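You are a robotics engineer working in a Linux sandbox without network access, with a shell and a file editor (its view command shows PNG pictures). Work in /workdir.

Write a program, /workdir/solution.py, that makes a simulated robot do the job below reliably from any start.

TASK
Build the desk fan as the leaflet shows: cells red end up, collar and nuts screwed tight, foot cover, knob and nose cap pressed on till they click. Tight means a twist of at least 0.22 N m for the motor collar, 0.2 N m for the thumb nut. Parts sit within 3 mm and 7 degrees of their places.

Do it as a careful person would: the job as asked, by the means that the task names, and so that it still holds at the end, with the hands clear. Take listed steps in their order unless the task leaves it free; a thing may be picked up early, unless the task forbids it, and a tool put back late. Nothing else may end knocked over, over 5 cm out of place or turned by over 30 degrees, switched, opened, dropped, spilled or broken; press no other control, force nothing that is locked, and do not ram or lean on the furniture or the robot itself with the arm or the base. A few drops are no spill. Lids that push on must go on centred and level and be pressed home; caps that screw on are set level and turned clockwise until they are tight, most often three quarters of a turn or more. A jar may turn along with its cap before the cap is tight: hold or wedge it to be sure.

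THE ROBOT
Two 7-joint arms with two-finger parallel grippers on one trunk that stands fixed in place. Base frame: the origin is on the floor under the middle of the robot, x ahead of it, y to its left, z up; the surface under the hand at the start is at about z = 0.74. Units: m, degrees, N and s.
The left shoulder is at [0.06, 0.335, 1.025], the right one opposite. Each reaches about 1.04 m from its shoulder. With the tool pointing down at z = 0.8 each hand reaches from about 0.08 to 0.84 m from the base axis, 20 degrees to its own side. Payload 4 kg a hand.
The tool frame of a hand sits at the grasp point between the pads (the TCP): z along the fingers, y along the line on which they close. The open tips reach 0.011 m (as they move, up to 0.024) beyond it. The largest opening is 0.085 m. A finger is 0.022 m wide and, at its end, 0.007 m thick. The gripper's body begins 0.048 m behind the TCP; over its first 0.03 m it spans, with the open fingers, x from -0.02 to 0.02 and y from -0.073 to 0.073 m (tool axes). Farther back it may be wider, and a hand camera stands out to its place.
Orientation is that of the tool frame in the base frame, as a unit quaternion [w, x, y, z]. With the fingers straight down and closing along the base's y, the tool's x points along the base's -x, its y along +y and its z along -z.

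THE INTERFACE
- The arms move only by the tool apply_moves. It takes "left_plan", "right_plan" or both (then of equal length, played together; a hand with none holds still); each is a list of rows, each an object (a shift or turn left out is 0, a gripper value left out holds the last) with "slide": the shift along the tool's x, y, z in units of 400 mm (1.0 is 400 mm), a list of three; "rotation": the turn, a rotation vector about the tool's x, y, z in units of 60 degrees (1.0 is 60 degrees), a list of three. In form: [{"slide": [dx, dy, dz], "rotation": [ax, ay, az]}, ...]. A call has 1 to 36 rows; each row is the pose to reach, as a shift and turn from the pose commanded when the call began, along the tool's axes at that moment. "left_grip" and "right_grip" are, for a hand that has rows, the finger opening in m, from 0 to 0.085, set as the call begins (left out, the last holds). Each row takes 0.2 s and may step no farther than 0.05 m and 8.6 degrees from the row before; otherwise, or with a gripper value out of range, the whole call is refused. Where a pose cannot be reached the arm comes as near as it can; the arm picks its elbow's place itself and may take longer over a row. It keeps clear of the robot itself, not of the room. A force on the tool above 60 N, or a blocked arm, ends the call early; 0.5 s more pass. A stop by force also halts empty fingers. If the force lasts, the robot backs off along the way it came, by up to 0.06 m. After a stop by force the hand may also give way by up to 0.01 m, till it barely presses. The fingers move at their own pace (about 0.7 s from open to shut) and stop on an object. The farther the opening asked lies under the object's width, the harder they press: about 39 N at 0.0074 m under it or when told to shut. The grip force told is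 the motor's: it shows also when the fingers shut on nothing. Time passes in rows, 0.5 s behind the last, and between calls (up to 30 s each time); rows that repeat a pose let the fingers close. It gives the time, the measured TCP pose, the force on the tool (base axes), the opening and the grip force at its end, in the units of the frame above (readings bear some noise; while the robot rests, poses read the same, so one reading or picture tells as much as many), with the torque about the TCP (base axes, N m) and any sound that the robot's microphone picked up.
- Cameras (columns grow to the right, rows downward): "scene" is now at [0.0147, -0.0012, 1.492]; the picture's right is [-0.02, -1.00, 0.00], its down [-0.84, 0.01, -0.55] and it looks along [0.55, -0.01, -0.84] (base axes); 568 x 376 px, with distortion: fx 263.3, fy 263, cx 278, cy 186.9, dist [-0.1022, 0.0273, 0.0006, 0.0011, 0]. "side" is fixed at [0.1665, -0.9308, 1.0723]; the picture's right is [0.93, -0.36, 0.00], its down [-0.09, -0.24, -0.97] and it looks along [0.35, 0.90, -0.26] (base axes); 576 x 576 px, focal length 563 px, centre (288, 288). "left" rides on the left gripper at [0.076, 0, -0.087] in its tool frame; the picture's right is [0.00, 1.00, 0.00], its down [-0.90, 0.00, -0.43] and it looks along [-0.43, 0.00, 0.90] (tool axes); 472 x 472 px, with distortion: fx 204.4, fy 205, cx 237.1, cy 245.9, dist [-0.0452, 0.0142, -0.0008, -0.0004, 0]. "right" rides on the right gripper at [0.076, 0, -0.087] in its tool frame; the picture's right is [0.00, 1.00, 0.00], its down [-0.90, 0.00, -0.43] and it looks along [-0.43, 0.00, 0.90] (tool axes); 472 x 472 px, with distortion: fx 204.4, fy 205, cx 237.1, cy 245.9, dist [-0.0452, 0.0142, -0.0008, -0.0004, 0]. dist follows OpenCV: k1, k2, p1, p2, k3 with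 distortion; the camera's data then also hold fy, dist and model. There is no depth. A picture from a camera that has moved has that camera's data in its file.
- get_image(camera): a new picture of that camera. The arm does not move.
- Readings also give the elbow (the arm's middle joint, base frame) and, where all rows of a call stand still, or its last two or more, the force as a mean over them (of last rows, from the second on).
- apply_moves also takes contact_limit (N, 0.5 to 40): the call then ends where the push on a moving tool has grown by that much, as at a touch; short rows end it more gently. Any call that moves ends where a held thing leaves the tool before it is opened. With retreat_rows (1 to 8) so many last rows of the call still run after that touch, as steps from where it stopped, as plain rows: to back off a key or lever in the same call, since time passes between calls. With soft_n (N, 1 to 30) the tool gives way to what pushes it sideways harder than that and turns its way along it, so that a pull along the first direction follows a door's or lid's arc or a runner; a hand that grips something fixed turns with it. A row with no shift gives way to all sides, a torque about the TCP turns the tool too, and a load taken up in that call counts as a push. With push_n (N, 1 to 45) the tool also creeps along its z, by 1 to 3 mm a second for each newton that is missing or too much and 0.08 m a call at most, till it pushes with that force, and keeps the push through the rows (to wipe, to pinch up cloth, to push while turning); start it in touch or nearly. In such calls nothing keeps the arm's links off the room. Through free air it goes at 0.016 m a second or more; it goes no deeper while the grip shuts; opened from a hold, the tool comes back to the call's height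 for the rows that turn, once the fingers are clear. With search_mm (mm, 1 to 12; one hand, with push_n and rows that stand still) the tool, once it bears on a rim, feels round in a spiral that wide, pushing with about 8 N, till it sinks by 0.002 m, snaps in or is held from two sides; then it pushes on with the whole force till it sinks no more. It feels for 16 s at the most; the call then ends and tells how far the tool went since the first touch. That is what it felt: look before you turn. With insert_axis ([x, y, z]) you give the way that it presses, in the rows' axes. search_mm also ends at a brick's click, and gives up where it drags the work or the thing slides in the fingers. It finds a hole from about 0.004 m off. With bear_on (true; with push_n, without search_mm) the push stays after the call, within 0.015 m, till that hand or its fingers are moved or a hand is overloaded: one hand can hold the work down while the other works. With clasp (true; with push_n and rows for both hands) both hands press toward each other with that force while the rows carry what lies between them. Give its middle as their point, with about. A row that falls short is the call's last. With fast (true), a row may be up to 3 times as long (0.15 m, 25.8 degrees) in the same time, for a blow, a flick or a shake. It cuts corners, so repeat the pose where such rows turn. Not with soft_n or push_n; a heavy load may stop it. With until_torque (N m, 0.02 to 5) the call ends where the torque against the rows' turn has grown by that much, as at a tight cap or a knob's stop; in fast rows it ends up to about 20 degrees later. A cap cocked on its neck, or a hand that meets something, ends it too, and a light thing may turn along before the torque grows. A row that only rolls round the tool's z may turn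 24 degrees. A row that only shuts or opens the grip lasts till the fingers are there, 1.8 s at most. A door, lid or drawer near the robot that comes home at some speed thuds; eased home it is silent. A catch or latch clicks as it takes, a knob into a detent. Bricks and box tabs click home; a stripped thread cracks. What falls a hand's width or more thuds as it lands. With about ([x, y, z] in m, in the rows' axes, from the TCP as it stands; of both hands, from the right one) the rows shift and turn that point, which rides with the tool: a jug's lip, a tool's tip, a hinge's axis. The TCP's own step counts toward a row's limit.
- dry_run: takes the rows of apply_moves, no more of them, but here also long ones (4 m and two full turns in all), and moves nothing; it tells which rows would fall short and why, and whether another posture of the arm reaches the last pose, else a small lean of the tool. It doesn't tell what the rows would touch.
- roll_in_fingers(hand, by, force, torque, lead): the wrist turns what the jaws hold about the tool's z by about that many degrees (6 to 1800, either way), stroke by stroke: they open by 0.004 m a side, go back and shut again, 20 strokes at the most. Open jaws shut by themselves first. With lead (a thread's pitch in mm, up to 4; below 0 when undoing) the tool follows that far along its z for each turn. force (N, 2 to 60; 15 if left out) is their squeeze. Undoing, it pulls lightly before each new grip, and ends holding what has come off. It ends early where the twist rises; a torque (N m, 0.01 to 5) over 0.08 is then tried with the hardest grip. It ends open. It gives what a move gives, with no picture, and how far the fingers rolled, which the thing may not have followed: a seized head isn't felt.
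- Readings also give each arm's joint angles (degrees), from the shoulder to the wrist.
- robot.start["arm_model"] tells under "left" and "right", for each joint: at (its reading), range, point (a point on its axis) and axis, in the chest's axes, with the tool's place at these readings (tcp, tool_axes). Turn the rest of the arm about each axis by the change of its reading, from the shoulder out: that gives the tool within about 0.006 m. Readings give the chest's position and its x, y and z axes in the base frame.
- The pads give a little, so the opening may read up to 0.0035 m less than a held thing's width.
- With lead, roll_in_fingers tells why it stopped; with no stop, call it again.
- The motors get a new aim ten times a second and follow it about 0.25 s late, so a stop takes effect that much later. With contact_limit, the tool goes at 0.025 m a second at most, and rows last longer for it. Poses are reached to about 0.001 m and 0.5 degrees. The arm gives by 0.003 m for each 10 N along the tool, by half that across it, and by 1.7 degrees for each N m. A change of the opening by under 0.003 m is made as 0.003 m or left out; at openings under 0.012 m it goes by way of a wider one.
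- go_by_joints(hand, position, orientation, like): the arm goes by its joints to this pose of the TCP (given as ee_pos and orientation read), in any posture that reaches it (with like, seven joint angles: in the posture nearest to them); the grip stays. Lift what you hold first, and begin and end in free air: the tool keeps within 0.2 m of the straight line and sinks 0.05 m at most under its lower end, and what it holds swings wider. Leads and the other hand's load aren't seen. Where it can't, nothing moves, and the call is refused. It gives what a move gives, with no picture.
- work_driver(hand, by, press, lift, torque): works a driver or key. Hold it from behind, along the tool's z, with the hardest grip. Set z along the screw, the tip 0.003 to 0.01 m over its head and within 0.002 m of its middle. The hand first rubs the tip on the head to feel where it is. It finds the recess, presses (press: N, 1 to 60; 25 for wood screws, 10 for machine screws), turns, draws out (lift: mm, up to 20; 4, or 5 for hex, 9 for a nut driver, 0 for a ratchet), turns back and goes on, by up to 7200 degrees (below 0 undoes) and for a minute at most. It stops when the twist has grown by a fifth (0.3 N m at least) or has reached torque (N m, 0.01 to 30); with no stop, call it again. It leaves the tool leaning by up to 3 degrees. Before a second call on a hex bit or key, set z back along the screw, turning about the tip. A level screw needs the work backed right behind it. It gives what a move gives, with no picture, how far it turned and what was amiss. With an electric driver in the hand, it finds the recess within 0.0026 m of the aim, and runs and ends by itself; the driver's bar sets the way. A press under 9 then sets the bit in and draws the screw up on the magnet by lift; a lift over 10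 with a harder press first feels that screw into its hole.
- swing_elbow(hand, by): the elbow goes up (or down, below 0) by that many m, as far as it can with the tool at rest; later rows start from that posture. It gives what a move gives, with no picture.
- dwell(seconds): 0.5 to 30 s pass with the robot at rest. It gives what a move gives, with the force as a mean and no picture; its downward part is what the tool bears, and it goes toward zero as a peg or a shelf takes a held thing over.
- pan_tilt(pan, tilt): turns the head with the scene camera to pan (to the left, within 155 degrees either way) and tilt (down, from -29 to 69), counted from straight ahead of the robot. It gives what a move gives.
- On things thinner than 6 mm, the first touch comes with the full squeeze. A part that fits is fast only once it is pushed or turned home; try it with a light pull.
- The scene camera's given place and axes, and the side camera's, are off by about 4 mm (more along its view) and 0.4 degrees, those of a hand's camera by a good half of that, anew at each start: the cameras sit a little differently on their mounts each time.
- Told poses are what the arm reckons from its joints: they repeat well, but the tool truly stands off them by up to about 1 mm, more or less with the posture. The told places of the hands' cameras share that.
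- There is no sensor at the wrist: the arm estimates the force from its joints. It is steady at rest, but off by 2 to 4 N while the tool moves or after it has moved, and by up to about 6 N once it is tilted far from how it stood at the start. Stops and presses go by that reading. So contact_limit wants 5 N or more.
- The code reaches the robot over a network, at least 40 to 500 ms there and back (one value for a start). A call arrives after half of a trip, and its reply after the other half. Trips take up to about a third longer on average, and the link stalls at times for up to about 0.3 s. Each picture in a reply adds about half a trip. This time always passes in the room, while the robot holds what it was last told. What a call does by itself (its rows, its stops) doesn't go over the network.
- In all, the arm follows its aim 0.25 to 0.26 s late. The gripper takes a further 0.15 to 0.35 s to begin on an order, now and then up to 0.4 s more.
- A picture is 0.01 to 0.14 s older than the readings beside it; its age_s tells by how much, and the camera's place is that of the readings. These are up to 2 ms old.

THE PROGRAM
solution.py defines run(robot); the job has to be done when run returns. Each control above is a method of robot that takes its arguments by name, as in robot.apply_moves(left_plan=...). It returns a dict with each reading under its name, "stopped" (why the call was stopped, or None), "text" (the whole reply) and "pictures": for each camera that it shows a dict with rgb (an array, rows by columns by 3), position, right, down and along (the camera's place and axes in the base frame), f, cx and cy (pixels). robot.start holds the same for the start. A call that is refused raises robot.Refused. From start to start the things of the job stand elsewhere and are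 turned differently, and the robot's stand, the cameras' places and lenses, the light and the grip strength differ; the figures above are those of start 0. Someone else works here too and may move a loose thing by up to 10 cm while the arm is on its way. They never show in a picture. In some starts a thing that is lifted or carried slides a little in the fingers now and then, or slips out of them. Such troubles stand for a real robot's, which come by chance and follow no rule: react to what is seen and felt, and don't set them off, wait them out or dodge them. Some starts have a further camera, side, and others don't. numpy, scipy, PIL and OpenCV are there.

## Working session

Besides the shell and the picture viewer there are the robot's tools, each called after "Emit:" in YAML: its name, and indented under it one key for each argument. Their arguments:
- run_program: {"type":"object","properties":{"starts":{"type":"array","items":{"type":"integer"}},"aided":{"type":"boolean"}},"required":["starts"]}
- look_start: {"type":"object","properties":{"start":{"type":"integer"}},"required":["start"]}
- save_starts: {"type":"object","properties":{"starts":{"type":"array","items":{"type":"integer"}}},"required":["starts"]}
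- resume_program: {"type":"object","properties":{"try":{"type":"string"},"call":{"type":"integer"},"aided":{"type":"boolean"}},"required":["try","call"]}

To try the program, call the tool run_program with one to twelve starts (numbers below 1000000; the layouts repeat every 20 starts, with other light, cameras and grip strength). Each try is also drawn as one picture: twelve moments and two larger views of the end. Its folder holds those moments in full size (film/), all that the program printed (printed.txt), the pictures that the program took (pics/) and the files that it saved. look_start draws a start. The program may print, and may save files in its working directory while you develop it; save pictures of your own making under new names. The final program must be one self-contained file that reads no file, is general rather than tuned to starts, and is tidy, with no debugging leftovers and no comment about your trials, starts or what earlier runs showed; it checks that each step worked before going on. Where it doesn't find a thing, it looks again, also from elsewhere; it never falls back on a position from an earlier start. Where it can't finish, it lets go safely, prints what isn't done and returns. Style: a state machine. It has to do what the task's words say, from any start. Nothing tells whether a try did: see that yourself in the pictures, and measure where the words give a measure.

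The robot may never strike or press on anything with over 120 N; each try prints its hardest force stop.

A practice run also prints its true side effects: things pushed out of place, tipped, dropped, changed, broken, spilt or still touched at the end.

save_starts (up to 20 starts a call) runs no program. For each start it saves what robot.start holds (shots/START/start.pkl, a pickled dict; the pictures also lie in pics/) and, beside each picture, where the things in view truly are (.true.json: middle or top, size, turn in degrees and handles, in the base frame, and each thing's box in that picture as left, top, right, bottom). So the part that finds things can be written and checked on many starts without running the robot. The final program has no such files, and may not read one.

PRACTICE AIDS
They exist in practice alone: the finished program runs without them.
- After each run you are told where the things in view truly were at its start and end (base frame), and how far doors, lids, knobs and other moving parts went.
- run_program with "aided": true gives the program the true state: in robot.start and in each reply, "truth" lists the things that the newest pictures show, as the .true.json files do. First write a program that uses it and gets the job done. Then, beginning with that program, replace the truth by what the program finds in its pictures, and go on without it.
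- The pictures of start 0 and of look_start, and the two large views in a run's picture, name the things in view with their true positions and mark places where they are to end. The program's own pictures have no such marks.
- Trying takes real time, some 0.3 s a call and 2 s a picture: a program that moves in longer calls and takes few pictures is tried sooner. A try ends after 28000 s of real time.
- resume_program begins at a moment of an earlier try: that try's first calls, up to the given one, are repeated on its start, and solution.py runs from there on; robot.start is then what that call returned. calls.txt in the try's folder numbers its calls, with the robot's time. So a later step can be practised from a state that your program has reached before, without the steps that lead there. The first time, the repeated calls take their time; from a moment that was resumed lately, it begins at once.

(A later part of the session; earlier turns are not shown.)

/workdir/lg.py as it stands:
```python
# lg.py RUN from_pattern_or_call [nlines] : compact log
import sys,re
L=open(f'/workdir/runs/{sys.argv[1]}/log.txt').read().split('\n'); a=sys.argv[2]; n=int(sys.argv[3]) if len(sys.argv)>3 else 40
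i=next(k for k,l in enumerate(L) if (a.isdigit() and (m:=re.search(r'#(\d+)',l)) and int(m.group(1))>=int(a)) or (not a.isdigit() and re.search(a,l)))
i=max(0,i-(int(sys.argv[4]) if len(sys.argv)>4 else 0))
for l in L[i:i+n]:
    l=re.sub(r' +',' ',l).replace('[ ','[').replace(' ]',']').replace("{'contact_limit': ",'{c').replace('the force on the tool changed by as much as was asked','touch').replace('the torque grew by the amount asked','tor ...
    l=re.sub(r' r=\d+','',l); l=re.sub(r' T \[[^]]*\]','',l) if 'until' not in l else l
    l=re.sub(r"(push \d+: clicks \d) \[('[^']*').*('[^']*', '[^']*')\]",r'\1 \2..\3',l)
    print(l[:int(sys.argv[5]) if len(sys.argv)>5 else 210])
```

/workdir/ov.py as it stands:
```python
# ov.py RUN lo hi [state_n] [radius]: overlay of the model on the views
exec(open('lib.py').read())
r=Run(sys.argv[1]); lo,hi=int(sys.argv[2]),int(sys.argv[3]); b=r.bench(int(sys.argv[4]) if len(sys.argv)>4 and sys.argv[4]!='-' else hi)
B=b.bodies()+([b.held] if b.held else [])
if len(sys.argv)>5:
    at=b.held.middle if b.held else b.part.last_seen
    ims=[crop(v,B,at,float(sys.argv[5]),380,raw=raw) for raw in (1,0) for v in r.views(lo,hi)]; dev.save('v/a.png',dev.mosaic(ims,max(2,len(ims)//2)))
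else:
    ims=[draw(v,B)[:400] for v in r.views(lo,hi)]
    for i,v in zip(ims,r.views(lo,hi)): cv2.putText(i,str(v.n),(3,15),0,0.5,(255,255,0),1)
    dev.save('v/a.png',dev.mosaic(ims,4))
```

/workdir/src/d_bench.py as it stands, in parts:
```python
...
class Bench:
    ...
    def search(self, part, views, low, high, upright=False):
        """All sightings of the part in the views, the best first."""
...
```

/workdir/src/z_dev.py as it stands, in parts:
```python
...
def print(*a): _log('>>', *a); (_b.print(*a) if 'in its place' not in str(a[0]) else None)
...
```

```bash
cd /workdir; grep -i -B1 -A3 'roll' runs/004_start0/printed.txt runs/006_start0/printed.txt | cut -c1-420 | head -40; grep -B1 roll_in runs/004_start0/calls.txt runs/006_start0/calls.txt; sed -n '/LOOK motor collar/,/LOOK speed sw/p' runs/021_start8/log.txt | cut -c1-220 | head -60
```

```text
runs/004_start0/printed.txt-push t 93.9 p [0.5598, -0.0902, 0.7864] q [-0.002, 1.0, -0.001, -0.001] F [-1.5, -0.8, 6.1] T [-0.27, -0.08, -0.12] w 0.0464 17.5 | None {}
runs/004_start0/printed.txt:roll t 159.8 p [0.5602, -0.0902, 0.7817] q [-0.003, -0.089, 0.996, -0.006] F [-0.4, 0.9, 1.0] T [-0.05, -0.03, -0.13] w 0.0696 0.0 | None {'fingers rolled': 890.0, 'strokes': 6}
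runs/004_start0/printed.txt-time_s: 159.8
runs/004_start0/printed.txt-left_ee_pos: [0.3999, 0.3498, 1.0699]
runs/004_start0/printed.txt-left_orientation: [0.001, -0.001, 1.0, 0.0]
--
runs/004_start0/printed.txt-head pan, tilt: [-0.9, 57.0]
runs/004_start0/printed.txt:fingers rolled: 890.0
runs/004_start0/printed.txt-strokes: 6
--
runs/006_start0/printed.txt:roll t 197.3 p [0.5604, -0.0906, 0.7828] F [-0.9, 2.2, 2.1] T [-0.45, -0.18, 0.08] w 0.0696 0.1 | the twist at the wrist rose to the torque asked for {'fingers rolled': 193.0, 'strokes': 4}
runs/006_start0/printed.txt-, tilt: [-0.9, 57.0]
runs/006_start0/printed.txt:fingers rolled: 193.0
runs/006_start0/printed.txt-strokes: 4
runs/006_start0/printed.txt-stopped: the twist at the wrist rose to the torque asked for
runs/006_start0/printed.txt-switch grip t 212.9 p [0.6198, -0.3446, 0.8062] F [0.1, -1.0, 1.2] T [-0.05, -0.04, 0.18] w 0.02 38.9 | None {}
runs/004_start0/calls.txt-81 93.9 s apply_moves
runs/004_start0/calls.txt:82 159.8 s roll_in_fingers
--
runs/006_start0/calls.txt-81 93.9 s apply_moves
runs/006_start0/calls.txt:82 159.8 s roll_in_fingers
runs/006_start0/calls.txt-83 159.9 s get_image
runs/006_start0/calls.txt:84 197.3 s roll_in_fingers
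LOOK motor collar #58 t=145 r=300 
   locate motor collar [ 680.6 -380.2  744.5] t0.1 y-0 c0.85 e0.69 n256 h0 m0.59 TRUTH d=[ 0.6 -0.2  0.5] tilt 0 yaw -100.0 z [0.744, 0.759]
MAKE_PLAN motor collar #62 t=152 r=307 
   plan 4.2s right seat 0 cost 0.6 w48 tip [0.  0.  6.5] | lean 0 tw 49 op 62 fall 0.0 c 0.1 [ 680.6 -380.2  744.5] t0.1 y-135 | lean 0 tw -5 op 62 fall 0.0 c 0.0 [ 610.6 -139.7  759.9] t0.0 y-165
PICK motor collar #62 t=152 r=312 
   still True [ 680.4 -380.1  744.8] t0.1 y-135 c0.87 e0.56 n151 h0 m0.49 TRUTH d=[ 0.4 -0.   0.8] tilt 0 yaw -100.0 z [0.744, 0.759]
      #65 4 {'contact_limit': 8} [ 679.5 -379.8  771.8] w 0.0624 F [0.7, -2.6, 1.6] T [0.06, 0.27, 0.03]  
   load [ 0.2 -0.4 19.5] [ 0.2 -0.   0.1] w 0.0476 [  0.49 149.  ] TRUTH d=[ 0.7 -0.4  0.8] tilt 0 yaw -100.0 z [0.744, 0.759]
CARRY motor collar #68 t=162 r=325 
   load [ 0.1 -0.4 19.6] [0.3 0.1 0. ] w 0.0476 [  0.46 149.  ] TRUTH d=[ 0.8 -0.   0.4] tilt 0 yaw -130.0 z [0.778, 0.794]
   base [ 610.9 -139.2  740. ] -0.29 [  0.79 600.  ]
INSERT motor collar #70 t=167 r=334 
      #72 5 {'contact_limit': 6} [ 611.4 -139.4  794. ] w 0.0476 F [-0.5, -1.2, 1.8] T [-0.16, 0.18, -0.04]  row 4: the force on the tool changed by as much as was asked
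SCREW motor collar #72 t=170 r=338 gap 6.4
      #85 32 {'until_torque': 0.5} [ 611.5 -140.   795. ] w 0.0448 F [1.9, -1.5, 0.9] T [-0.39, 0.17, 0.07]  row 24: the torque grew by the amount asked
   twist 0.78 gap 6.4
   twist 0.28 gap 5.5
      #97 4 {'until_torque': 0.5} [ 611.1 -138.6  794.5] w 0.0444 F [0.5, 1.4, 0.0] T [-0.09, 0.26, -0.19]  row 3: the torque grew by the amount asked
      #99 2 {} [ 611.7 -138.6  799.4] w 0.01 F [-5.5, -3.4, 3.0] T [0.1, -0.07, -0.16]  row 2: the held thing left the tool
DROPPED motor collar #99 t=259 r=484 
>> The motor collar has slipped out of the fingers.
BACK_OFF motor collar #99 t=259 r=484 
LOOK motor collar #100 t=261 r=486 
   search motor collar 4.1s: [ 611.1 -139.5  760.3] t0.6 y0 c0.68 e0.60 n547 h0 m0.34
   locate motor collar [ 611.1 -139.5  760.3] t0.6 y0 c0.71 e0.60 n547 h0 m0.42 TRUTH d=[0.1 0.6 0.3] tilt 0 yaw -151.0 z [0.76, 0.775]
MAKE_PLAN motor collar #110 t=277 r=506 
   plan 0.5s right seat 0 cost 0.1 w48 tip [0. 0. 2.] | lean 1 tw -5 op 62 fall 0.0 c 0.0 [ 611.1 -139.5  760.3] t0.6 y-165 | lean 0 tw -5 op 62 fall 0.0 c 0.0 [ 610.9 -139.2  760. ] t0.0 y-165
PICK motor collar #110 t=277 r=506 
   still True [ 611.2 -139.3  760.1] t0.5 y-165 c0.76 e0.46 n146 h0 m0.35 TRUTH d=[0.3 0.7 0.1] tilt 0 yaw -151.0 z [0.76, 0.775]
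      #113 5 {'contact_limit': 8} [ 611.4 -139.3  782.8] w 0.0624 F [0.0, -0.9, 1.9] T [-0.26, 0.21, 0.05]  
   load [ 0.1 -0.4 15.1] [ 0.  -0.1 -0. ] w 0.0464 [  0.4 143. ] TRUTH d=[1.4 0.1 0. ] tilt 0 yaw -151.0 z [0.76, 0.775]
SCREW motor collar #115 t=288 r=517 gap 0.0
      #116 15 {'until_torque': 0.5} [ 611.1 -139.2  783.1] w 0.0464 F [0.8, 1.4, 1.3] T [-0.29, 0.24, -0.21]  row 2: the torque grew by the amount asked
   twist 0.79 gap -0.4
   twist 0.58 gap -0.6
RELEASE motor collar #127 t=302 r=545 gap -0.6
CHECK motor collar #128 t=303 r=547 
>> The motor collar is in its place.
   check choose [ 611.5 -140.6  760. ] t0.5 y150 c0.70 e0.67 n289 h0 m0.40 off [ 0.5 -1.3 -0.1] TRUTH d=[-0.1  0.8  0. ] tilt 0 yaw -156.0 z [0.76, 0.775]
LOOK speed switch #133 t=311 r=553 
```

```bash
cd /workdir; for s in 1 4 5 6 8 9 11 12 13 14 15 16; do echo == $s; awk '/PICK motor collar/{f=1} /LOOK speed sw/{exit} f' runs/021_start$s/log.txt | grep -E 'SCREW|twist|until|RELEASE|contact_limit.: 6|load' | head -9| sed -E 's/ +/ /g; s/the force on the tool changed by as much as was asked/touch/; s/the torque grew by the amount asked/torque/; s/TRUTH//; s/r=[0-9]+//' | cut -c1-150; done
```

```text
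== 1
 load [-0.7 -0.6 19.8] [-0.1 0.3 0.2] w 0.0477 [ 0.5 147. ]  d=[ 1.1 0.8 -1.5] tilt 0 yaw -92.0 z [0.744, 0.759]
 load [-1.2 -0.4 19.8] [-0. 0.2 0.2] w 0.0477 [ 0.44 149. ]  d=[ 1.2 0.7 -0.8] tilt 0 yaw -122.0 z [0.78, 0.795]
 #72 5 {'contact_limit': 6} [612.6 -90.1 792.9] w 0.0477 F [-0.2, 0.0, -0.2] T [-0.26, 0.24, -0.1] row 4: touch
SCREW motor collar #72 t=177  gap 6.0
 #85 32 {'until_torque': 0.5} [611.7 -90.1 790.1] w 0.0466 F [-1.2, 3.9, -1.9] T [-0.44, 0.11, -0.39] row 25: torque
 twist 0.63 gap 3.1
 twist 0.76 gap 4.9
RELEASE motor collar #96 t=266  gap 4.9
== 4
 load [-0. 0.5 19.7] [-0.2 -0.1 0. ] w 0.0477 [ 0.55 148. ]  d=[ 0.5 0.3 -0.7] tilt 0 yaw -97.0 z [0.744, 0.759]
 load [ 0.1 0.2 19.7] [-0.1 -0. 0. ] w 0.0477 [ 0.39 151. ]  d=[ 0.3 -0.6 -0.4] tilt 0 yaw -142.0 z [0.781, 0.796]
 #74 4 {'contact_limit': 6} [610.7 -89.3 793.8] w 0.0477 F [0.7, -2.0, -0.2] T [0.36, -0.07, 0.0] row 4: touch
SCREW motor collar #74 t=192  gap 6.0
 #87 32 {'until_torque': 0.5} [610.6 -89.3 790.2] w 0.048 F [-0.9, -0.8, 0.0] T [0.15, -0.29, -0.57] row 25: torque
 twist 0.43 gap 2.5
 #93 2 {'until_torque': 0.5} [609.6 -88.8 790.3] w 0.0465 F [-0.8, 0.7, 0.2] T [-0.03, -0.1, -0.7] row 2: torque
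 twist 0.62 gap 2.2
RELEASE motor collar #98 t=283  gap 2.2
== 5
 load [-0.5 0.3 14.6] [-0.3 0.2 -0.1] w 0.0475 [ 0.51 150. ]  d=[ 0.3 -0.4 -0.3] tilt 0 yaw -83.0 z [0.744, 0.759]
 load [-0.8 0.5 14.6] [-0.3 0.2 -0.1] w 0.0475 [ 0.37 148. ]  d=[-0.4 -0.9 0.3] tilt 0 yaw -23.0 z [0.781, 0.796]
 #72 5 {'contact_limit': 6} [610.9 -39.2 789. ] w 0.0475 F [-0.3, 0.3, 0.5] T [-0.23, 0.0, 0.11] row 4: touch
SCREW motor collar #72 t=179  gap 5.9
 #85 32 {'until_torque': 0.5} [611.4 -40.4 786. ] w 0.048 F [-0.9, -0.3, -0.5] T [0.17, -0.22, -0.46] row 26: torque
 twist 0.42 gap 2.9
 #91 2 {'until_torque': 0.5} [610.3 -40.2 786. ] w 0.0464 F [-0.4, 0.9, -0.1] T [0.02, 0.19, -0.33] row 2: torque
 twist 0.60 gap 2.4
RELEASE motor collar #96 t=264  gap 2.4
== 6
 load [ 0.4 0.2 15.7] [ 0.1 -0.1 0. ] w 0.048 [ 0.66 151. ]  d=[ 0.7 -1.1 0.4] tilt 0 yaw -89.0 z [0.744, 0.759]
 load [ 0.5 0.4 15.7] [ 0.1 -0.1 0. ] w 0.048 [ 0.56 149. ]  d=[ 0. -0.4 -0.5] tilt 0 yaw -133.0 z [0.78, 0.795]
 #85 5 {'contact_limit': 6} [660.3 -89.7 789.8] w 0.048 F [0.5, -0.1, 1.6] T [0.29, 0.01, 0.01] row 4: touch
SCREW motor collar #85 t=179  gap 5.8
 twist 0.21 gap 5.0
 twist 0.14 gap 4.1
 #110 32 {'until_torque': 0.5} [660.7 -89.4 786.7] w 0.0477 F [0.0, -1.1, 0.3] T [0.44, -0.12, -0.15] row 21: torque
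 twist 0.60 gap 2.4
 twist 0.38 gap 2.2
== 8
 load [ 0.2 -0.4 19.5] [ 0.2 -0. 0.1] w 0.0476 [ 0.49 149. ]  d=[ 0.7 -0.4 0.8] tilt 0 yaw -100.0 z [0.744, 0.759]
 load [ 0.1 -0.4 19.6] [0.3 0.1 0. ] w 0.0476 [ 0.46 149. ]  d=[ 0.8 -0. 0.4] tilt 0 yaw -130.0 z [0.778, 0.794]
 #72 5 {'contact_limit': 6} [ 611.4 -139.4 794. ] w 0.0476 F [-0.5, -1.2, 1.8] T [-0.16, 0.18, -0.04] row 4: touch
SCREW motor collar #72 t=170  gap 6.4
 #85 32 {'until_torque': 0.5} [ 611.5 -140. 795. ] w 0.0448 F [1.9, -1.5, 0.9] T [-0.39, 0.17, 0.07] row 24: torque
 twist 0.78 gap 6.4
 twist 0.28 gap 5.5
 #97 4 {'until_torque': 0.5} [ 611.1 -138.6 794.5] w 0.0444 F [0.5, 1.4, 0.0] T [-0.09, 0.26, -0.19] row 3: torque
 load [ 0.1 -0.4 15.1] [ 0. -0.1 -0. ] w 0.0464 [ 0.4 143. ]  d=[1.4 0.1 0. ] tilt 0 yaw -151.0 z [0.76, 0.775]
== 9
 load [-0.1 0.6 19.8] [ 0.2 0. -0. ] w 0.0476 [ 0.35 146. ]  d=[-0. -0.7 0.7] tilt 0 yaw -80.0 z [0.744, 0.759]
 load [-0.7 1. 19.8] [ 0.3 -0. -0. ] w 0.0476 [ 0.46 145. ]  d=[ 0.3 -0.4 0.4] tilt 0 yaw -35.0 z [0.78, 0.795]
 #72 5 {'contact_limit': 6} [ 560.7 -189.2 794.3] w 0.0476 F [0.7, -0.7, 1.4] T [-0.19, 0.17, 0.19] row 4: touch
SCREW motor collar #72 t=169  gap 5.6
 twist 0.18 gap 4.9
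 #91 32 {'until_torque': 0.5} [ 561.8 -190.1 793.9] w 0.0444 F [0.3, 2.8, -0.8] T [-0.2, 0.13, -0.18] row 23: torque
 twist 0.77 gap 5.2
 #97 2 {'until_torque': 0.5} [ 562.9 -191.8 793.9] w 0.0444 F [1.6, 0.7, -0.5] T [0.01, -0.28, -0.22] row 2: torque
 load [-0.4 0.8 15.3] [-0. 0. 0.1] w 0.0476 [ 0.25 146. ]  d=[ 0.3 -0.7 0.6] tilt 3 yaw -64.0 z [0.764, 0.782]
== 11
 load [ 0.1 -0.6 15.4] [ 0. 0.1 -0.1] w 0.0477 [ 0.63 148. ]  d=[-0.7 -0.5 -0.4] tilt 0 yaw -99.0 z [0.744, 0.759]
 load [-0.4 -0.7 15.4] [ 0.1 0.1 -0.1] w 0.0477 [ 0.49 147. ]  d=[-0.5 0.5 -0.3] tilt 0 yaw -129.0 z [0.781, 0.796]
 #82 5 {'contact_limit': 6} [659.6 10. 789.7] w 0.0477 F [-1.7, 0.1, 0.2] T [-0.1, -0.11, 0.22] row 4: touch
SCREW motor collar #82 t=192  gap 5.6
 #95 32 {'until_torque': 0.5} [659.5 10.9 786.1] w 0.0464 F [0.7, 2.8, -0.2] T [-0.04, 0.14, -0.38] row 26: torque
 twist 0.76 gap 1.7
 twist 0.39 gap 1.7
RELEASE motor collar #106 t=276  gap 1.7
== 12
 load [-0.7 0.9 15.2] [-0.1 -0.2 -0.2] w 0.0477 [ 0.59 146. ]  d=[ 0.1 -0.1 0.1] tilt 0 yaw -82.0 z [0.744, 0.759]
 load [-0.4 0.7 15.2] [-0.1 -0.1 -0.1] w 0.0477 [ 0.49 147. ]  d=[-0.9 -0.4 -0.6] tilt 1 yaw -126.0 z [0.781, 0.796]
 #72 5 {'contact_limit': 6} [ 510. -138.7 789. ] w 0.0477 F [0.6, 0.0, 2.0] T [-0.05, 0.05, 0.06] row 4: touch
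SCREW motor collar #72 t=158  gap 5.7
 #85 32 {'until_torque': 0.5} [ 509.9 -138.7 785.4] w 0.0464 F [1.0, 2.2, 0.6] T [-0.24, 0.3, -0.56] row 26: torque
 twist 0.91 gap 1.9
 twist 0.49 gap 2.6
RELEASE motor collar #96 t=239  gap 2.6
== 13
 load [-0.2 -0.4 15.6] [-0. 0. -0.2] w 0.0477 [ 0.58 148. ]  d=[ 0.7 -0.7 0.1] tilt 0 yaw -88.0 z [0.744, 0.759]
 load [-0.6 0.2 15.6] [-0.1 -0.2 -0.2] w 0.0477 [ 0.54 150. ]  d=[-0.1 -0.4 0.7] tilt 0 yaw -28.0 z [0.781, 0.797]
 #76 5 {'contact_limit': 6} [ 610.7 -189.7 790.7] w 0.0477 F [0.0, 0.5, 3.1] T [-0.21, 0.07, 0.15] row 4: touch
SCREW motor collar #76 t=194  gap 5.3
 twist 0.08 gap 2.8
 twist 0.10 gap 1.8
 #101 32 {'until_torque': 0.5} [ 610.1 -189.5 787.2] w 0.0477 F [-1.9, 2.2, 1.8] T [0.1, -0.37, -0.28] row 20: torque
 twist 0.71 gap 1.7
 twist 0.94 gap 1.2
== 14
 load [-0.5 -0.3 15.7] [-0.2 -0.1 0.3] w 0.0477 [ 0.63 150. ]  d=[-1.3 0.1 0.2] tilt 0 yaw -98.0 z [0.744, 0.759]
 load [-0.7 -0.1 15.7] [-0.2 -0.3 0.3] w 0.0477 [ 0.52 152. ]  d=[-1. -0.3 -0.2] tilt 0 yaw -127.0 z [0.782, 0.797]
 #72 5 {'contact_limit': 6} [ 660.3 -140. 789.5] w 0.0477 F [-2.1, 0.2, 0.6] T [-0.12, -0.37, 0.06] row 4: touch
SCREW motor collar #72 t=191  gap 5.0
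 #85 32 {'until_torque': 0.5} [ 660. -140.1 785.9] w 0.0464 F [-1.3, 2.6, -0.7] T [-0.12, -0.28, -0.53] row 25: torque
 twist 0.70 gap 1.3
 #91 2 {'until_torque': 0.5} [ 660.6 -140.6 785.8] w 0.0467 F [0.2, 2.3, -0.8] T [-0.11, 0.18, -0.19] row 2: torque
 twist 0.85 gap 0.8
RELEASE motor collar #96 t=281  gap 0.8
== 15
 load [-2.7 0.1 19.7] [-0.1 -0.1 -0.1] w 0.0475 [ 0.52 149. ]  d=[-0.3 0.1 0.1] tilt 0 yaw -79.0 z [0.744, 0.759]
 load [-2.6 -0.1 19.7] [-0.2 -0.1 -0.1] w 0.0475 [ 0.21 148. ]  d=[ 0.1 -0.3 -6.3] tilt 1 yaw -123.0 z [0.786, 0.802]
 #72 5 {'contact_limit': 6} [709.6 -39.4 787.7] w 0.0475 F [-1.5, -0.8, 2.1] T [-0.09, 0.15, -0.12] 
SCREW motor collar #72 t=161  gap 0.1
 twist -0.02 gap -2.3
 #117 18 {'until_torque': 0.5} [709.1 -39.4 785.1] w 0.048 F [-0.3, -0.7, 0.3] T [0.1, 0.23, 0.08] row 18: torque
 twist 0.07 gap -2.6
 #128 18 {'until_torque': 0.5} [709.3 -39.6 785.2] w 0.048 F [0.4, -0.3, -2.2] T [-0.15, -0.01, 0.08] row 18: torque
 twist 0.46 gap -2.7
== 16
 load [-0.8 0.1 15.1] [-0. -0. 0.3] w 0.0477 [ 0.61 151. ]  d=[ 0.1 -0.5 0.5] tilt 0 yaw -97.0 z [0.744, 0.759]
 load [-0.7 -0.2 15.2] [0. 0. 0.3] w 0.0477 [ 0.48 152. ]  d=[ 0.3 -0.1 -0.7] tilt 0 yaw -127.0 z [0.781, 0.796]
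 #72 5 {'contact_limit': 6} [ 661.1 -189.4 789. ] w 0.0477 F [-0.4, 1.2, -1.6] T [0.08, -0.03, -0.09] row 4: touch
SCREW motor collar #72 t=167  gap 6.1
 #85 32 {'until_torque': 0.5} [ 660.7 -190.3 785.3] w 0.0465 F [-0.5, 1.5, -1.4] T [0.05, -0.19, -0.09] row 23: torque
 twist 0.82 gap 2.9
 twist 0.43 gap 3.4
RELEASE motor collar #96 t=252  gap 3.4
```

```bash
cd /workdir; python - <<'E'
import re,glob
for f in sorted(glob.glob('runs/0[12]*/log.txt')):
    if f<'runs/014': continue
    st=''
    prev=None
    for l in open(f):
        m=re.match(r'([A-Z_]+) (.*?) #(\d+)',l)
        if m: st=m.groups()
        if l.startswith('   load') and 'TRUTH' in l and st[1]!='thumb nut':
            d=[float(x) for x in re.search(r'd=\[(.*?)\]',l).group(1).split()]
            if max(map(abs,d))>2.7 and int(st[2])<700: print(f[5:16],*st,re.sub(r' +',' ',l.strip())[5:140])
E
```

```text
014_start0/ CARRY foot cover 184 [0.3 0.1 4.8] [-0.6 0.1 0.4] w 0.07 [ 0.04 254. ] TRUTH d=[ 5.8 -24.6 -6.9] tilt 92 yaw 102.0 z [0.757, 0.881]
017_start1/ CARRY foot cover 195 [ 5. 0.8 10.3] [-0.1 -0.1 -0.8] w 0.0433 [ 0.21 239. ] TRUTH d=[ -0.1 -2. -16.7] tilt 179 yaw 76.0 z [0.769, 0.839]
017_start1/ CARRY foot cover 195 [-2.8 0.1 3.3] [-0.9 5.4 0.3] w 0.0433 [ 0.51 213. ] TRUTH d=[-0.2 -1.8 -6.3] tilt 179 yaw 76.0 z [0.769, 0.839]
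017_start1/ CARRY foot cover 195 [-2.8 0.1 3.3] [-0.9 5.4 0.3] w 0.0433 [ 0.51 213. ] TRUTH d=[-0.2 -1.8 -6.3] tilt 179 yaw 76.0 z [0.769, 0.839]
017_start1/ CARRY foot cover 221 [ 0. 0.9 13.2] [-0.3 -0.4 0.7] w 0.04 [ 0.56 183. ] TRUTH d=[ -1. -1.3 -14.6] tilt 179 yaw 0.0 z [0.764, 0.835]
017_start10 PICK drum 291 [-2.3 -0.8 12.9] [-0.7 0.2 0.1] w 0.004 [ 0.23 339. ] TRUTH d=[-5.8 -0.4 -1.7] tilt 1 yaw 81.0 z [0.74, 0.798]
017_start10 CARRY drum 297 [-2.9 -1.1 13.2] [-0.9 0.5 -0.4] w 0.004 [ 0.27 338. ] TRUTH d=[-6. -1.3 -1.5] tilt 1 yaw 93.0 z [0.853, 0.911]
017_start2/ CARRY foot cover 187 [ 4.1 0.7 11. ] [ 0.2 -0.6 0.5] w 0.04 [ 0.39 226. ] TRUTH d=[-0.7 2.6 -3.3] tilt 0 yaw 89.0 z [0.786, 0.855]
021_start1/ CARRY foot cover 179 [ 0.6 -0.2 7.8] [-0. 0.4 0.1] w 0.0688 [ 0.58 254. ] TRUTH d=[-0.1 -3. -1.3] tilt 90 yaw 167.0 z [0.752, 0.869]
021_start1/ CARRY foot cover 179 [ 0.6 -0.2 7.8] [-0. 0.4 0.1] w 0.0688 [ 0.58 254. ] TRUTH d=[-0.1 -3. -1.3] tilt 90 yaw 167.0 z [0.752, 0.869]
021_start13 PICK foot cover 184 [-1.2 -2.4 4.9] [-0.3 -0.2 0.2] w 0.0688 [ 0.95 235. ] TRUTH d=[-0.1 3.4 -0.7] tilt 90 yaw 0.0 z [0.74, 0.78]
021_start13 PICK foot cover 201 [ 5.1 -2.3 11.9] [-0.1 -0.1 0.6] w 0.04 [ 0.49 220. ] TRUTH d=[ 0.4 3.2 -0.7] tilt 90 yaw -90.0 z [0.74, 0.856]
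021_start13 PICK drum 315 [-1.4 1.2 14.1] [0.7 0.4 0.1] w 0.0056 [ 0.29 404. ] TRUTH d=[-2.9 -0.7 -0.8] tilt 0 yaw -98.0 z [0.74, 0.797]
021_start13 PICK front guard 338 [-4.5 -2.3 20.8] [ 0.6 0.2 -0. ] w 0.036 [ 0.76 383. ] TRUTH d=[-0. 2.9 -0.8] tilt 0 yaw -83.0 z [0.74, 0.754]
021_start14 CARRY cell 132 [-0.5 0.3 21.6] [-0.5 -0.2 0.1] w 0.0181 [ 0.37 122. ] TRUTH d=[-0.8 0.3 8.5] tilt 7 yaw -4.0 z [0.77, 0.837]
021_start14 CARRY cell 132 [-0.5 0.3 21.6] [-0.5 -0.2 0.1] w 0.0181 [ 0.37 122. ] TRUTH d=[-0.8 0.3 8.5] tilt 7 yaw -4.0 z [0.77, 0.837]
021_start14 CARRY cell 134 [-0.8 0.2 21.6] [-0.4 -0. 0. ] w 0.0181 [ 0.42 121. ] TRUTH d=[-0.4 0.1 8.5] tilt 6 yaw -4.0 z [0.772, 0.839]
021_start15 CARRY motor collar 68 [-2.6 -0.1 19.7] [-0.2 -0.1 -0.1] w 0.0475 [ 0.21 148. ] TRUTH d=[ 0.1 -0.3 -6.3] tilt 1 yaw -123.0 z [0.786, 0.802]
021_start15 CARRY foot cover 221 [-1.3 0.7 6.7] [-0.1 -0.2 0. ] w 0.0693 [ 0.5 172. ] TRUTH d=[-1.9 1.7 -3.2] tilt 90 yaw -60.0 z [0.755, 0.795]
021_start15 PICK drum 360 [-1.4 -0.4 12.7] [-0.8 0.8 0.6] w 0.004 [ 0.25 333. ] TRUTH d=[-5. -1.8 -1.8] tilt 1 yaw -84.0 z [0.74, 0.798]
021_start15 CARRY drum 366 [-1.4 -0.5 13. ] [-1. 1.1 0.5] w 0.004 [ 0.28 331. ] TRUTH d=[-4.9 -2. -1.6] tilt 1 yaw -86.0 z [0.851, 0.909]
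021_start16 PICK drum 311 [-2.7 -1.9 18.5] [-1.1 0.8 2.1] w 0.0037 [ 0.2 366. ] TRUTH d=[-6.4 -0.8 -1.5] tilt 0 yaw -88.0 z [0.74, 0.797]
021_start16 CARRY drum 317 [-2.7 -2.1 18.3] [-0.9 1. 2.4] w 0.0037 [ 0.28 370. ] TRUTH d=[-6.5 -0.4 -1.9] tilt 1 yaw -85.0 z [0.852, 0.91]
021_start16 CARRY drum 328 [-1.9 -1.8 18.2] [-0.8 1.5 2.7] w 0.0037 [ 0.24 370. ] TRUTH d=[-7.1 -0.4 -1.8] tilt 1 yaw -84.0 z [0.848, 0.91]
021_start4/ PICK drum 301 [-0. 0.4 12.4] [-0.3 -1. 0.2] w 0.0039 [ 0.19 388. ] TRUTH d=[ 3.5 -1. -1. ] tilt 0 yaw 16.0 z [0.74, 0.796]
021_start4/ CARRY drum 307 [ 1. 0.3 11.5] [ 0.4 -1.3 0.7] w 0.0039 [ 0.26 391. ] TRUTH d=[ 3.4 -1.2 -0.2] tilt 1 yaw -3.0 z [0.85, 0.909]
021_start6/ CARRY foot cover 205 [-0.7 -0.3 5.2] [ 0.5 18.3 -0.1] w 0.0688 [ 0.74 251. ] TRUTH d=[ 9.5 -13.9 4.7] tilt 90 yaw -47.0 z [0.754, 0.87]
021_start6/ CARRY foot cover 205 [-0.7 -0.3 5.2] [ 0.5 18.3 -0.1] w 0.0688 [ 0.74 251. ] TRUTH d=[ 9.5 -13.9 4.7] tilt 90 yaw -47.0 z [0.754, 0.87]
021_start6/ CARRY foot cover 207 [-0.3 -0.2 5.6] [0. 0. 0.] w 0.0688 [ 0.73 254. ] TRUTH d=[ 9.9 -15.7 -0.6] tilt 90 yaw -60.0 z [0.751, 0.874]
021_start6/ PICK drum 361 [-2.7 -0.9 14.5] [-0.7 0.5 -0.5] w 0.0059 [ 0.32 314. ] TRUTH d=[-2.9 0.6 -1.2] tilt 0 yaw -103.0 z [0.74, 0.797]
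021_start8/ CARRY drum 352 [-0.4 -1.5 12.7] [ 0.1 0.5 -0.8] w 0.0044 [ 0.3 374. ] TRUTH d=[-3. 0.4 -0.9] tilt 1 yaw -89.0 z [0.851, 0.909]
```

```bash
cd /workdir; python lg.py 021_start15 'MAKE_PLAN motor collar' 14 0 260; python lg.py 021_start14 126 22 0 220; python ov.py 021_start15 66 70 70 0.06
```

```text
MAKE_PLAN motor collar #62 t=144 
 plan 1.7s right seat 0 cost 1.1 w48 tip [-2.5 0. 6.8] | lean 8 tw 53 op 62 fall 0.0 c 0.3 [778.6 -219.1 744.2] t0.2 y-120 | lean 8 tw -10 op 62 fall 0.0 c 0.4 [709.5 -39.5 759.9] t0.0 y-165
PICK motor collar #62 t=144 
 still True [778.7 -219.2 744.2] t0.2 y-120 c0.84 e0.53 n149 h0 m0.44 TRUTH d=[-0.3 -0.2 0.2] tilt 0 yaw -79.0 z [0.744, 0.759]
 #65 4 {c8} [778.3 -218.5 771.8] w 0.0625 F [-0.7, -1.5, 1.1] 
 load [-2.7 0.1 19.7] [-0.1 -0.1 -0.1] w 0.0475 [0.52 149.] TRUTH d=[-0.3 0.1 0.1] tilt 0 yaw -79.0 z [0.744, 0.759]
CARRY motor collar #68 t=153 
 load [-2.6 -0.1 19.7] [-0.2 -0.1 -0.1] w 0.0475 [0.21 148.] TRUTH d=[0.1 -0.3 -6.3] tilt 1 yaw -123.0 z [0.786, 0.802]
 base [709.5 -39. 739.7] 0.17 [0.77 485.]
INSERT motor collar #70 t=158 
 #72 5 {c6} [709.6 -39.4 787.7] w 0.0475 F [-1.5, -0.8, 2.1] 
SCREW motor collar #72 t=161 gap 0.1
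 twist -0.02 gap -2.3
 #117 18 {'until_torque': 0.5} [709.1 -39.4 785.1] w 0.048 F [-0.3, -0.7, 0.3] T [0.1, 0.23, 0.08] row 18: torque
MAKE_PLAN cell #126 t=338 
 plan 0.4s right seat 0 cost 0.2 w18 tip [0. 0. 36.] | lean 0 tw -3 op 32 fall 0.0 c 0.0 [695.3 -466.9 743.7] t0.1 y165 | lean 0 tw 50 op 32 fall 0.0 c 0.1 [554.6 -103.5 758.5] t0.0 y-105
PICK cell #126 t=338 
 still True [695.3 -467. 743.5] t0.2 y165 c0.80 e0.60 n105 h0 m0.48 TRUTH d=[-1.7 0.9 0.] tilt 0 yaw -91.0 z [0.744, 0.809]
 #129 8 {c8} [695.1 -466.7 803.7] w 0.0315 F [-1.6, 1.3, -0.7] 
 load [0.2 -0.1 12.6] [0. -0.1 0.1] w 0.0181 [0.51 106.] TRUTH d=[-1.7 -0.1 -1.] tilt 0 yaw -92.0 z [0.744, 0.809]
CARRY cell #132 t=348 
 load [-0.5 0.3 21.6] [-0.5 -0.2 0.1] w 0.0181 [0.37 122.] TRUTH d=[-0.8 0.3 8.5] tilt 7 yaw -4.0 z [0.77, 0.837]
 slid? True 0.1s
 load [-0.5 0.3 21.6] [-0.5 -0.2 0.1] w 0.0181 [0.37 122.] TRUTH d=[-0.8 0.3 8.5] tilt 7 yaw -4.0 z [0.77, 0.837]
>> The cell has slid in the fingers.
NEW_GOAL cell #134 t=354 
 plan 0.0s right seat 0 cost 0.2 w18 tip [-0.5 -0.3 45.6] | lean 1 tw -3 op 32 fall 0.0 c 0.0 [695.3 -466.9 743.7] t0.1 y165 | lean 1 tw 50 op 32 fall 0.0 c 0.2 [554.6 -103.5 758.5] t0.0 y-105
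CARRY cell #134 t=354 
 load [-0.8 0.2 21.6] [-0.4 -0. 0.] w 0.0181 [0.42 121.] TRUTH d=[-0.4 0.1 8.5] tilt 6 yaw -4.0 z [0.772, 0.839]
 base [660. -140.3 740.6] -0.34 [0.81 811.]
INSERT cell #136 t=358 
 #138 7 {c6} [557.2 -101.5 849.5] w 0.0181 F [-1.5, -1.1, 1.0] row 3: touch
 #139 2 {'push_n': 8, 'search_mm': 4} [557.3 -98.5 842.2] w 0.0181 F [-0.5, 0.8, -0.9] row 2: it sank and bears again, or is held from two sides the right tool went since the first touch: [0.0013, 0.0031, -0.0071]
 #141 6 {c6} [557.4 -98.5 842.2] w 0.0181 F [-1.0, 0.6, -0.3] row 3: touch
 #142 2 {'push_n': 20, 'search_mm': 4} [558.4 -103.4 836.5] w 0.0181 F [-0.8, 0.1, -0.7] row 2: it sank and bears again, or is held from two sides the right tool went since the first touch: [0.001, -0.0049, -0.0057]
 #144 4 {c6} [558.5 -103.3 836.5] w 0.0181 F [-0.7, 0.1, -0.3] row 3: touch
```

View /workdir/v/a.png

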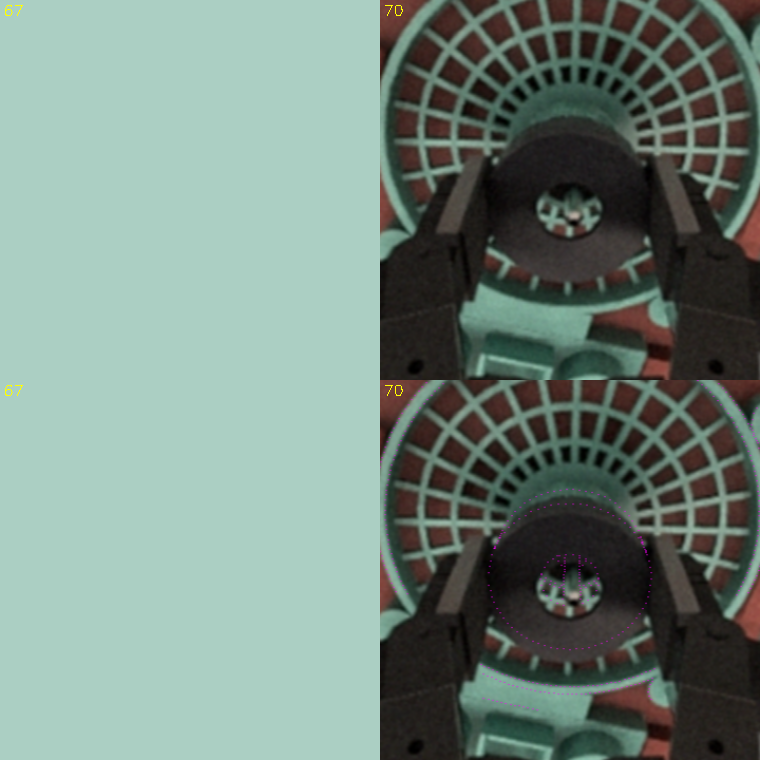

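```bash
cd /workdir; sed -n '392,440p' runs/021_start11/log.txt | grep -v 'until_torque.: 0.5.*amount' | sed -E 's/ +/ /g; s/the force on the tool changed by as much as was asked/touch/; s/TRUTH.*//; s/r=[0-9]+//' | cut -c1-170; grep -n 'RELEASE\|SCREW' runs/021_start11/log.txt | tail -8
```

```text
 twist 0.28 gap -1.0
 twist 0.09 gap 2.0
DROPPED thumb nut #819 t=1921  
>> The thumb nut has slipped out of the fingers.
BACK_OFF thumb nut #819 t=1921  
 #820 5 {} [727.5 68.4 879. ] w 0.0 F [-1.1, 1.2, -1.3] T [-0.46, -0.32, -0.34] row 4: the held thing left the tool
>> Blocked: stopped in row 4 (right hand): the held thing left the tool; the commanded pose is now the measured one
BACK_OFF thumb nut #820 t=1923  
LOOK thumb nut #821 t=1924  
 search thumb nut 6.2s: [718.3 69.8 825.2] t0.0 y0 c0.71 e0.56 n342 h0 m0.39
 locate thumb nut [718.3 69.8 825.2] t0.0 y0 c0.71 e0.56 n342 h0 m0.39 
LOOK thumb nut #831 t=1939  
 search thumb nut 5.9s: [718.3 69.8 825.1] t0.1 y0 c0.73 e0.62 n323 h0 m0.45
 locate thumb nut [718.2 69.8 825.3] t0.1 y-0 c0.73 e0.62 n323 h0 m0.46 
MAKE_PLAN thumb nut #840 t=1957  
 plan 0.7s right seat 1 cost 1.9 w25 tip [-6.5 0. 5.2] | lean 22 tw -2 op 39 fall 0.0 c 0.4 [718.2 69.8 825.3] t0.1 y-150 | lean 22 tw -2 op 39 fall 0.0 c 1.5 [719.9 70. 
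PICK thumb nut #840 t=1957  
 still True [718.2 69.8 825.3] t0.1 y-150 c0.73 e0.62 n85 h0 m0.45 
 #843 5 {'contact_limit': 8} [717. 68.9 851.9] w 0.0391 F [-0.5, 0.8, 1.2] T [-0.35, 0.03, -0.11] 
 load [-5.8 -0.9 18.2] [ 0.1 -0.1 0. ] w 0.0232 [ 0.51 76. ] 
SCREW thumb nut #845 t=1970  gap 0.1
 twist 0.17 gap 0.1
 twist 0.16 gap -0.1
DROPPED thumb nut #867 t=2029  
>> The thumb nut has slipped out of the fingers.
BACK_OFF thumb nut #867 t=2029  
 #868 5 {} [727.5 67.2 885.5] w 0.0 F [-0.4, 2.3, -1.1] T [-0.53, -0.06, -0.38] row 5: the held thing left the tool
>> Blocked: stopped in row 5 (right hand): the held thing left the tool; the commanded pose is now the measured one
BACK_OFF thumb nut #868 t=2031  
LOOK thumb nut #869 t=2032  
 search thumb nut 6.9s: [718.1 69.8 837.3] t180.0 y-0 c0.71 e0.58 n342 h0 m0.41
 locate thumb nut [718.1 69.8 837.3] t180.0 y-0 c0.71 e0.58 n342 h0 m0.41 
LOOK thumb nut #878 t=2046  
 search thumb nut 6.3s: [718.3 69.9 825.1] t0.1 y0 c0.73 e0.60 n323 h0 m0.44
 locate thumb nut [718.2 69.9 837.2] t179.9 y-0 c0.73 e0.60 n323 h0 m0.44 
MAKE_PLAN thumb nut #887 t=2064  
 plan 8.4s right seat None cost 7.2 w25 tip [0. 0. 8.] | lean 45 tw 101 op 39 fall 0.0 c 2.3 [718.2 69.9 837.2] t179.9 y150 | lean 45 tw -68 op 39 fall 0.0 c 4.1 [707.5 1
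PICK thumb nut #887 t=2064  
 still True [718.2 69.9 837.6] t179.9 y150 c0.66 e0.45 n86 h0 m0.29 
 #890 6 {'contact_limit': 8} [703.9 78. 845.3] w 0.0388 F [-1.2, 0.1, 0.2] T [-0.34, 0.01, -0.19] 
 load [-0.9 -0.6 23.5] [0. 0.1 0.1] w 0.0243 [ 0.56 74. ] 
CARRY thumb nut #893 t=2091  
 #894 26 {} [701.5 121.7 826.4] w 0.0 F [-1.8, 1.3, 1.2] T [-0.38, -0.06, -0.29] row 13: the held thing left the tool
DROPPED thumb nut #894 t=2094  
>> The thumb nut has slipped out of the fingers.
302:RELEASE bush #421 t=832 r=1289 gap 0.0
319:SCREW thumb nut #441 t=861 r=1345 gap 5.3
323:RELEASE thumb nut #480 t=1025 r=1869 gap 0.2
340:SCREW thumb nut #500 t=1060 r=1909 gap 5.2
380:RELEASE thumb nut #785 t=1856 r=4852 gap -0.6
391:SCREW thumb nut #800 t=1878 r=4879 gap -0.1
414:SCREW thumb nut #845 t=1970 r=5111 gap 0.1
463:SCREW thumb nut #931 t=2206 r=5722 gap 7.6
```

```bash
cd /workdir; python lg.py 021_start15 'LOOK drum' 200 0 150 | grep -vE '^(LOOK|MAKE|PICK|CHECK)| still|locate|twist|until' | sed -E 's/TRUTH//' | head -80
```

```text
 plan 0.4s left seat 0 cost 0.3 w5 tip [71.1 14.9 34.4] | lean 8 tw 27 op 19 fall 0.0 c 0.1 [774.3 173.6 739.1] t0.1 y92 | lean 8 tw 43 op 19 fall 0.1
 #363 7 {c8} [752.8 242.7 797.5] w 0.0187 F [-0.4, -0.5, 0.5] 
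 load [-1.4 -0.4 12.7] [-0.8 0.8 0.6] w 0.004 [0.25 333.]  d=[-5. -1.8 -1.8] tilt 1 yaw -84.0 z [0.74, 0.798]
CARRY drum #366 t=747 
 load [-1.4 -0.5 13.] [-1. 1.1 0.5] w 0.004 [0.28 331.]  d=[-4.9 -2. -1.6] tilt 1 yaw -86.0 z [0.851, 0.909]
 base [710.1 -39.7 740.1] 0.47 [0.52 587.]
INSERT drum #368 t=751 
 #370 22 {c6} [691.2 29. 895.4] w 0.004 F [-1.5, 0.4, 0.4] row 4: touch
 #371 2 {'push_n': 8, 'search_mm': 4} [689.4 33.7 889.8] w 0.0035 F [0.1, 0.4, 6.0] the left tool went since the first touch: [-0.0022, 0.0052, -0.005
 #373 20 {c6} [688.4 33.4 890.7] w 0.0035 F [-1.1, 1.3, 0.5] row 3: touch
 #374 2 {'push_n': 20, 'search_mm': 4} [690.6 30.6 814.7] w 0.0035 F [1.4, -1.2, 5.3] the left tool went since the first touch: [0.0022, -0.003, -0.07
 #376 2 {c6} [690.6 30.6 814.7] w 0.0035 F [3.8, -2.4, 0.3] 
RELEASE drum #376 t=788 gap -1.9
>> The drum is in its place.
 check choose [708.8 -39.6 757.1] t0.1 y91 c0.85 e0.78 n1187 h0 m0.56 off [-1.3 0.1 -0.5]  d=[1.1 -0.7 -0.4] tilt 0 yaw -90.0 z [0.758, 0.814]
 plan 0.1s left seat 0 cost 0.6 w36 tip [-4.8 0. 7.7] | lean 15 tw -5 op 50 fall 0.0 c 0.2 [563.8 316.1 738.8] t0.2 y173 | lean 15 tw 34 op 50 fall 0.
 #390 4 {c8} [562.4 316.2 767.7] w 0.0505 F [0.6, -0.2, -1.7] 
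 load [-4.6 1.4 20.5] [-0.3 -0.1 -0.] w 0.036 [0.76 381.]  d=[-0.3 -0.6 -1.2] tilt 0 yaw -97.0 z [0.74, 0.754]
CARRY front guard #393 t=812 
 #394 26 {} [562.6 316.1 788.8] w 0.0 F [-1.0, -0.7, -0.3] row 1: the held thing left the tool
DROPPED front guard #394 t=813 
>> The front guard has slipped out of the fingers.
BACK_OFF front guard #394 t=813 
 search front guard 0.9s: [564.6 315.7 738.7] t0.2 y83 c0.97 e0.82 n2730 h0 m0.79
 plan 0.1s left seat 0 cost 0.7 w36 tip [-4.8 0. 7.7] | lean 15 tw -6 op 50 fall 0.0 c 0.2 [564.6 315.7 738.7] t0.2 y173 | lean 15 tw 34 op 50 fall 0.
 #406 4 {c8} [564. 315.5 767.9] w 0.05 F [-0.2, 1.7, 0.5] 
 load [-4.3 1.4 20.6] [-0.1 0.3 0.] w 0.036 [0.74 381.]  d=[-0.4 -1.6 -1.4] tilt 0 yaw -98.0 z [0.74, 0.754]
CARRY front guard #409 t=832 
 load [-4.7 1.1 20.5] [-0.1 0.5 0.1] w 0.036 [0.65 383.]  d=[-0.5 -1.6 -1.5] tilt 0 yaw -90.0 z [0.851, 0.866]
 base [708.9 -39.8 740.4] 0.56 [0.57 530.]
INSERT front guard #411 t=838 
 #413 9 {c6} [708.7 -38.7 843.2] w 0.036 F [0.9, -0.8, 2.3] 
RELEASE front guard #413 t=842 gap -0.9
>> The front guard is in its place.
 check choose [709.2 -39. 813.] t0.2 y-179 c0.97 e0.80 n1257 h0 m0.66 off [0.4 0.8 -1.1]  d=[-0.1 -1.8 0.1] tilt 0 yaw -90.0 z [0.814, 0.828]
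 plan 0.3s right seat 0 cost 0.2 w16 tip [0. 0. 2.5] | lean 0 tw -5 op 30 fall 0.0 c 0.0 [681.9 -449.9 744.] t0.0 y165 | lean 0 tw -0 op 30 fall 0.0 c
 #427 4 {c8} [681.6 -449.4 770.6] w 0.0305 F [-1.4, 0.1, 0.0] 
 load [-0.2 -0.3 22.5] [0.1 -0.3 -0.3] w 0.014 [0.45 47.]  d=[-0.5 0.5 -0.4] tilt 0 yaw -73.0 z [0.744, 0.752]
CARRY bush #430 t=867 
 load [0.2 -0. 22.5] [0.1 -0.3 -0.3] w 0.0135 [0.49 45.]  d=[-0.9 -0.6 0.2] tilt 0 yaw -30.0 z [0.849, 0.857]
 base [708.9 -38.7 741.] 0.42 [0.44 1268.]
INSERT bush #432 t=874 
 #434 8 {c6} [648.8 20. 843.5] w 0.014 F [1.0, -0.7, 1.0] 
RELEASE bush #434 t=878 gap -1.0
>> The bush is in its place.
 check choose [649. 20.3 817.3] t3.4 y-150 c0.75 e0.73 n102 h0 m0.46 off [-0. -0.3 -0.7]  d=[-0.2 0.6 0.6] tilt 0 yaw -30.0 z [0.817, 0.825]
 plan 2.3s right seat None cost 2.1 w16 tip [0. 0. 2.5] | lean 0 tw 4 op 30 fall 0.0 c 0.0 [669.7 -380.1 743.9] t0.0 y180 | lean 0 tw 3 op 30 fall 0.0
 #448 3 {c8} [670.6 -380.2 770.3] w 0.0295 F [-1.4, -1.4, 0.6] 
 load [-0.6 -0.3 22.7] [0.1 0.3 0.2] w 0.0155 [0.48 58.]  d=[-0.1 0.1 -0.7] tilt 0 yaw -78.0 z [0.744, 0.752]
CARRY bush #451 t=900 
 load [-0.1 -0. 22.7] [0.1 0.3 0.2] w 0.0155 [0.53 64.]  d=[0.1 -0.3 -0.3] tilt 0 yaw -32.0 z [0.755, 0.763]
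PUT_DOWN bush #453 t=908 
 #454 6 {c6} [538.3 97. 766.4] w 0.0155 F [-0.4, -1.2, -0.2] row 6: touch
 plan 0.6s left seat 1 cost 1.3 w16 tip [-4.2 0. 5.1] | lean 15 tw -4 op 30 fall 0.0 c 0.2 [537.5 96.3 739.9] t0.0 y150 | lean 15 tw -6 op 30 fall 0.0
 #463 3 {c8} [536. 97.9 768.5] w 0.0305 F [0.6, 0.5, -0.1] 
 load [-4.7 0.4 24.4] [0.2 -0. -0.3] w 0.014 [0.35 52.]  d=[-0.6 0.5 -0.6] tilt 0 yaw -31.0 z [0.74, 0.748]
CARRY bush #466 t=930 
 load [-4.6 0.8 24.5] [0.2 -0. -0.3] w 0.014 [0.41 57.]  d=[-0.6 -0.7 0.3] tilt 0 yaw -31.0 z [0.852, 0.86]
 base [709. -39.6 739.9] 0.8 [0.58 992.]
INSERT bush #468 t=934 
 #470 8 {c6} [766.9 22.4 845.7] w 0.014 F [0.1, -0.3, 2.9] 
RELEASE bush #470 t=938 gap 0.0
>> The bush is in its place.
 check choose [767.6 19.7 818.1] t1.5 y151 c0.73 e0.71 n110 h0 m0.44 off [-0.4 -1.1 1.3]  d=[-1.1 0.9 -0.5] tilt 0 yaw -30.0 z [0.817, 0.825]
 plan 0.5s right seat 2 cost 1.2 w16 tip [-4.2 0. 5.1] | lean 15 tw -2 op 30 fall 0.0 c 0.2 [656.2 -314.1 744.] t0.0 y180 | lean 15 tw -3 op 30 fall 0
 #485 3 {c8} [654.3 -314.5 772.4] w 0.03 F [0.3, -0.1, 0.0] 
 load [-4. -0. 24.4] [0.2 -0.1 -0.4] w 0.0152 [0.44 63.]  d=[-0.2 -0.5 -0.6] tilt 0 yaw -74.0 z [0.744, 0.752]
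CARRY bush #488 t=965 
 load [-4. -0.2 24.4] [0.1 -0.1 -0.4] w 0.0152 [0.46 63.]  d=[-0.2 -0.3 -0.7] tilt 0 yaw -59.0 z [0.852, 0.86]
 base [708.8 -39.5 739.5] 0.69 [0.59 766.]
INSERT bush #490 t=969 
 #492 8 {c6} [766.8 -99. 846.1] w 0.014 F [-0.2, 0.7, 0.7] row 8: touch
RELEASE bush #492 t=973 gap 1.0
>> The bush is in its place.
 check choose [769.6 -98.2 817.5] t2.9 y-164 c0.75 e0.71 n111 h0 m0.45 off [0.3 0.1 1.]  d=[-0.8 -0.4 -0.9] tilt 0 yaw -46.0 z [0.817, 0.825]
 plan 0.3s right seat 3 cost 0.2 w16 tip [0. 0. 2.5] | lean 0 tw 7 op 30 fall 0.0 c 0.0 [640.6 -252.3 743.9] t0.0 y-165 | lean 0 tw -6 op 30 fall 0.0 
 #506 4 {c8} [640.8 -252.7 770.3] w 0.03 F [-2.3, -0.4, -0.3] 
 load [0.6 -0.1 23.] [-0.2 0.2 -0.1] w 0.016 [0.56 65.]  d=[0.2 -0.3 -0.6] tilt 0 yaw -76.0 z [0.744, 0.752]
CARRY bush #509 t=993 
 load [0. 0.1 23.] [-0.2 0.2 -0.1] w 0.016 [0.61 65.]  d=[-0.4 -0.1 -0.6] tilt 0 yaw -75.0 z [0.851, 0.859]
```

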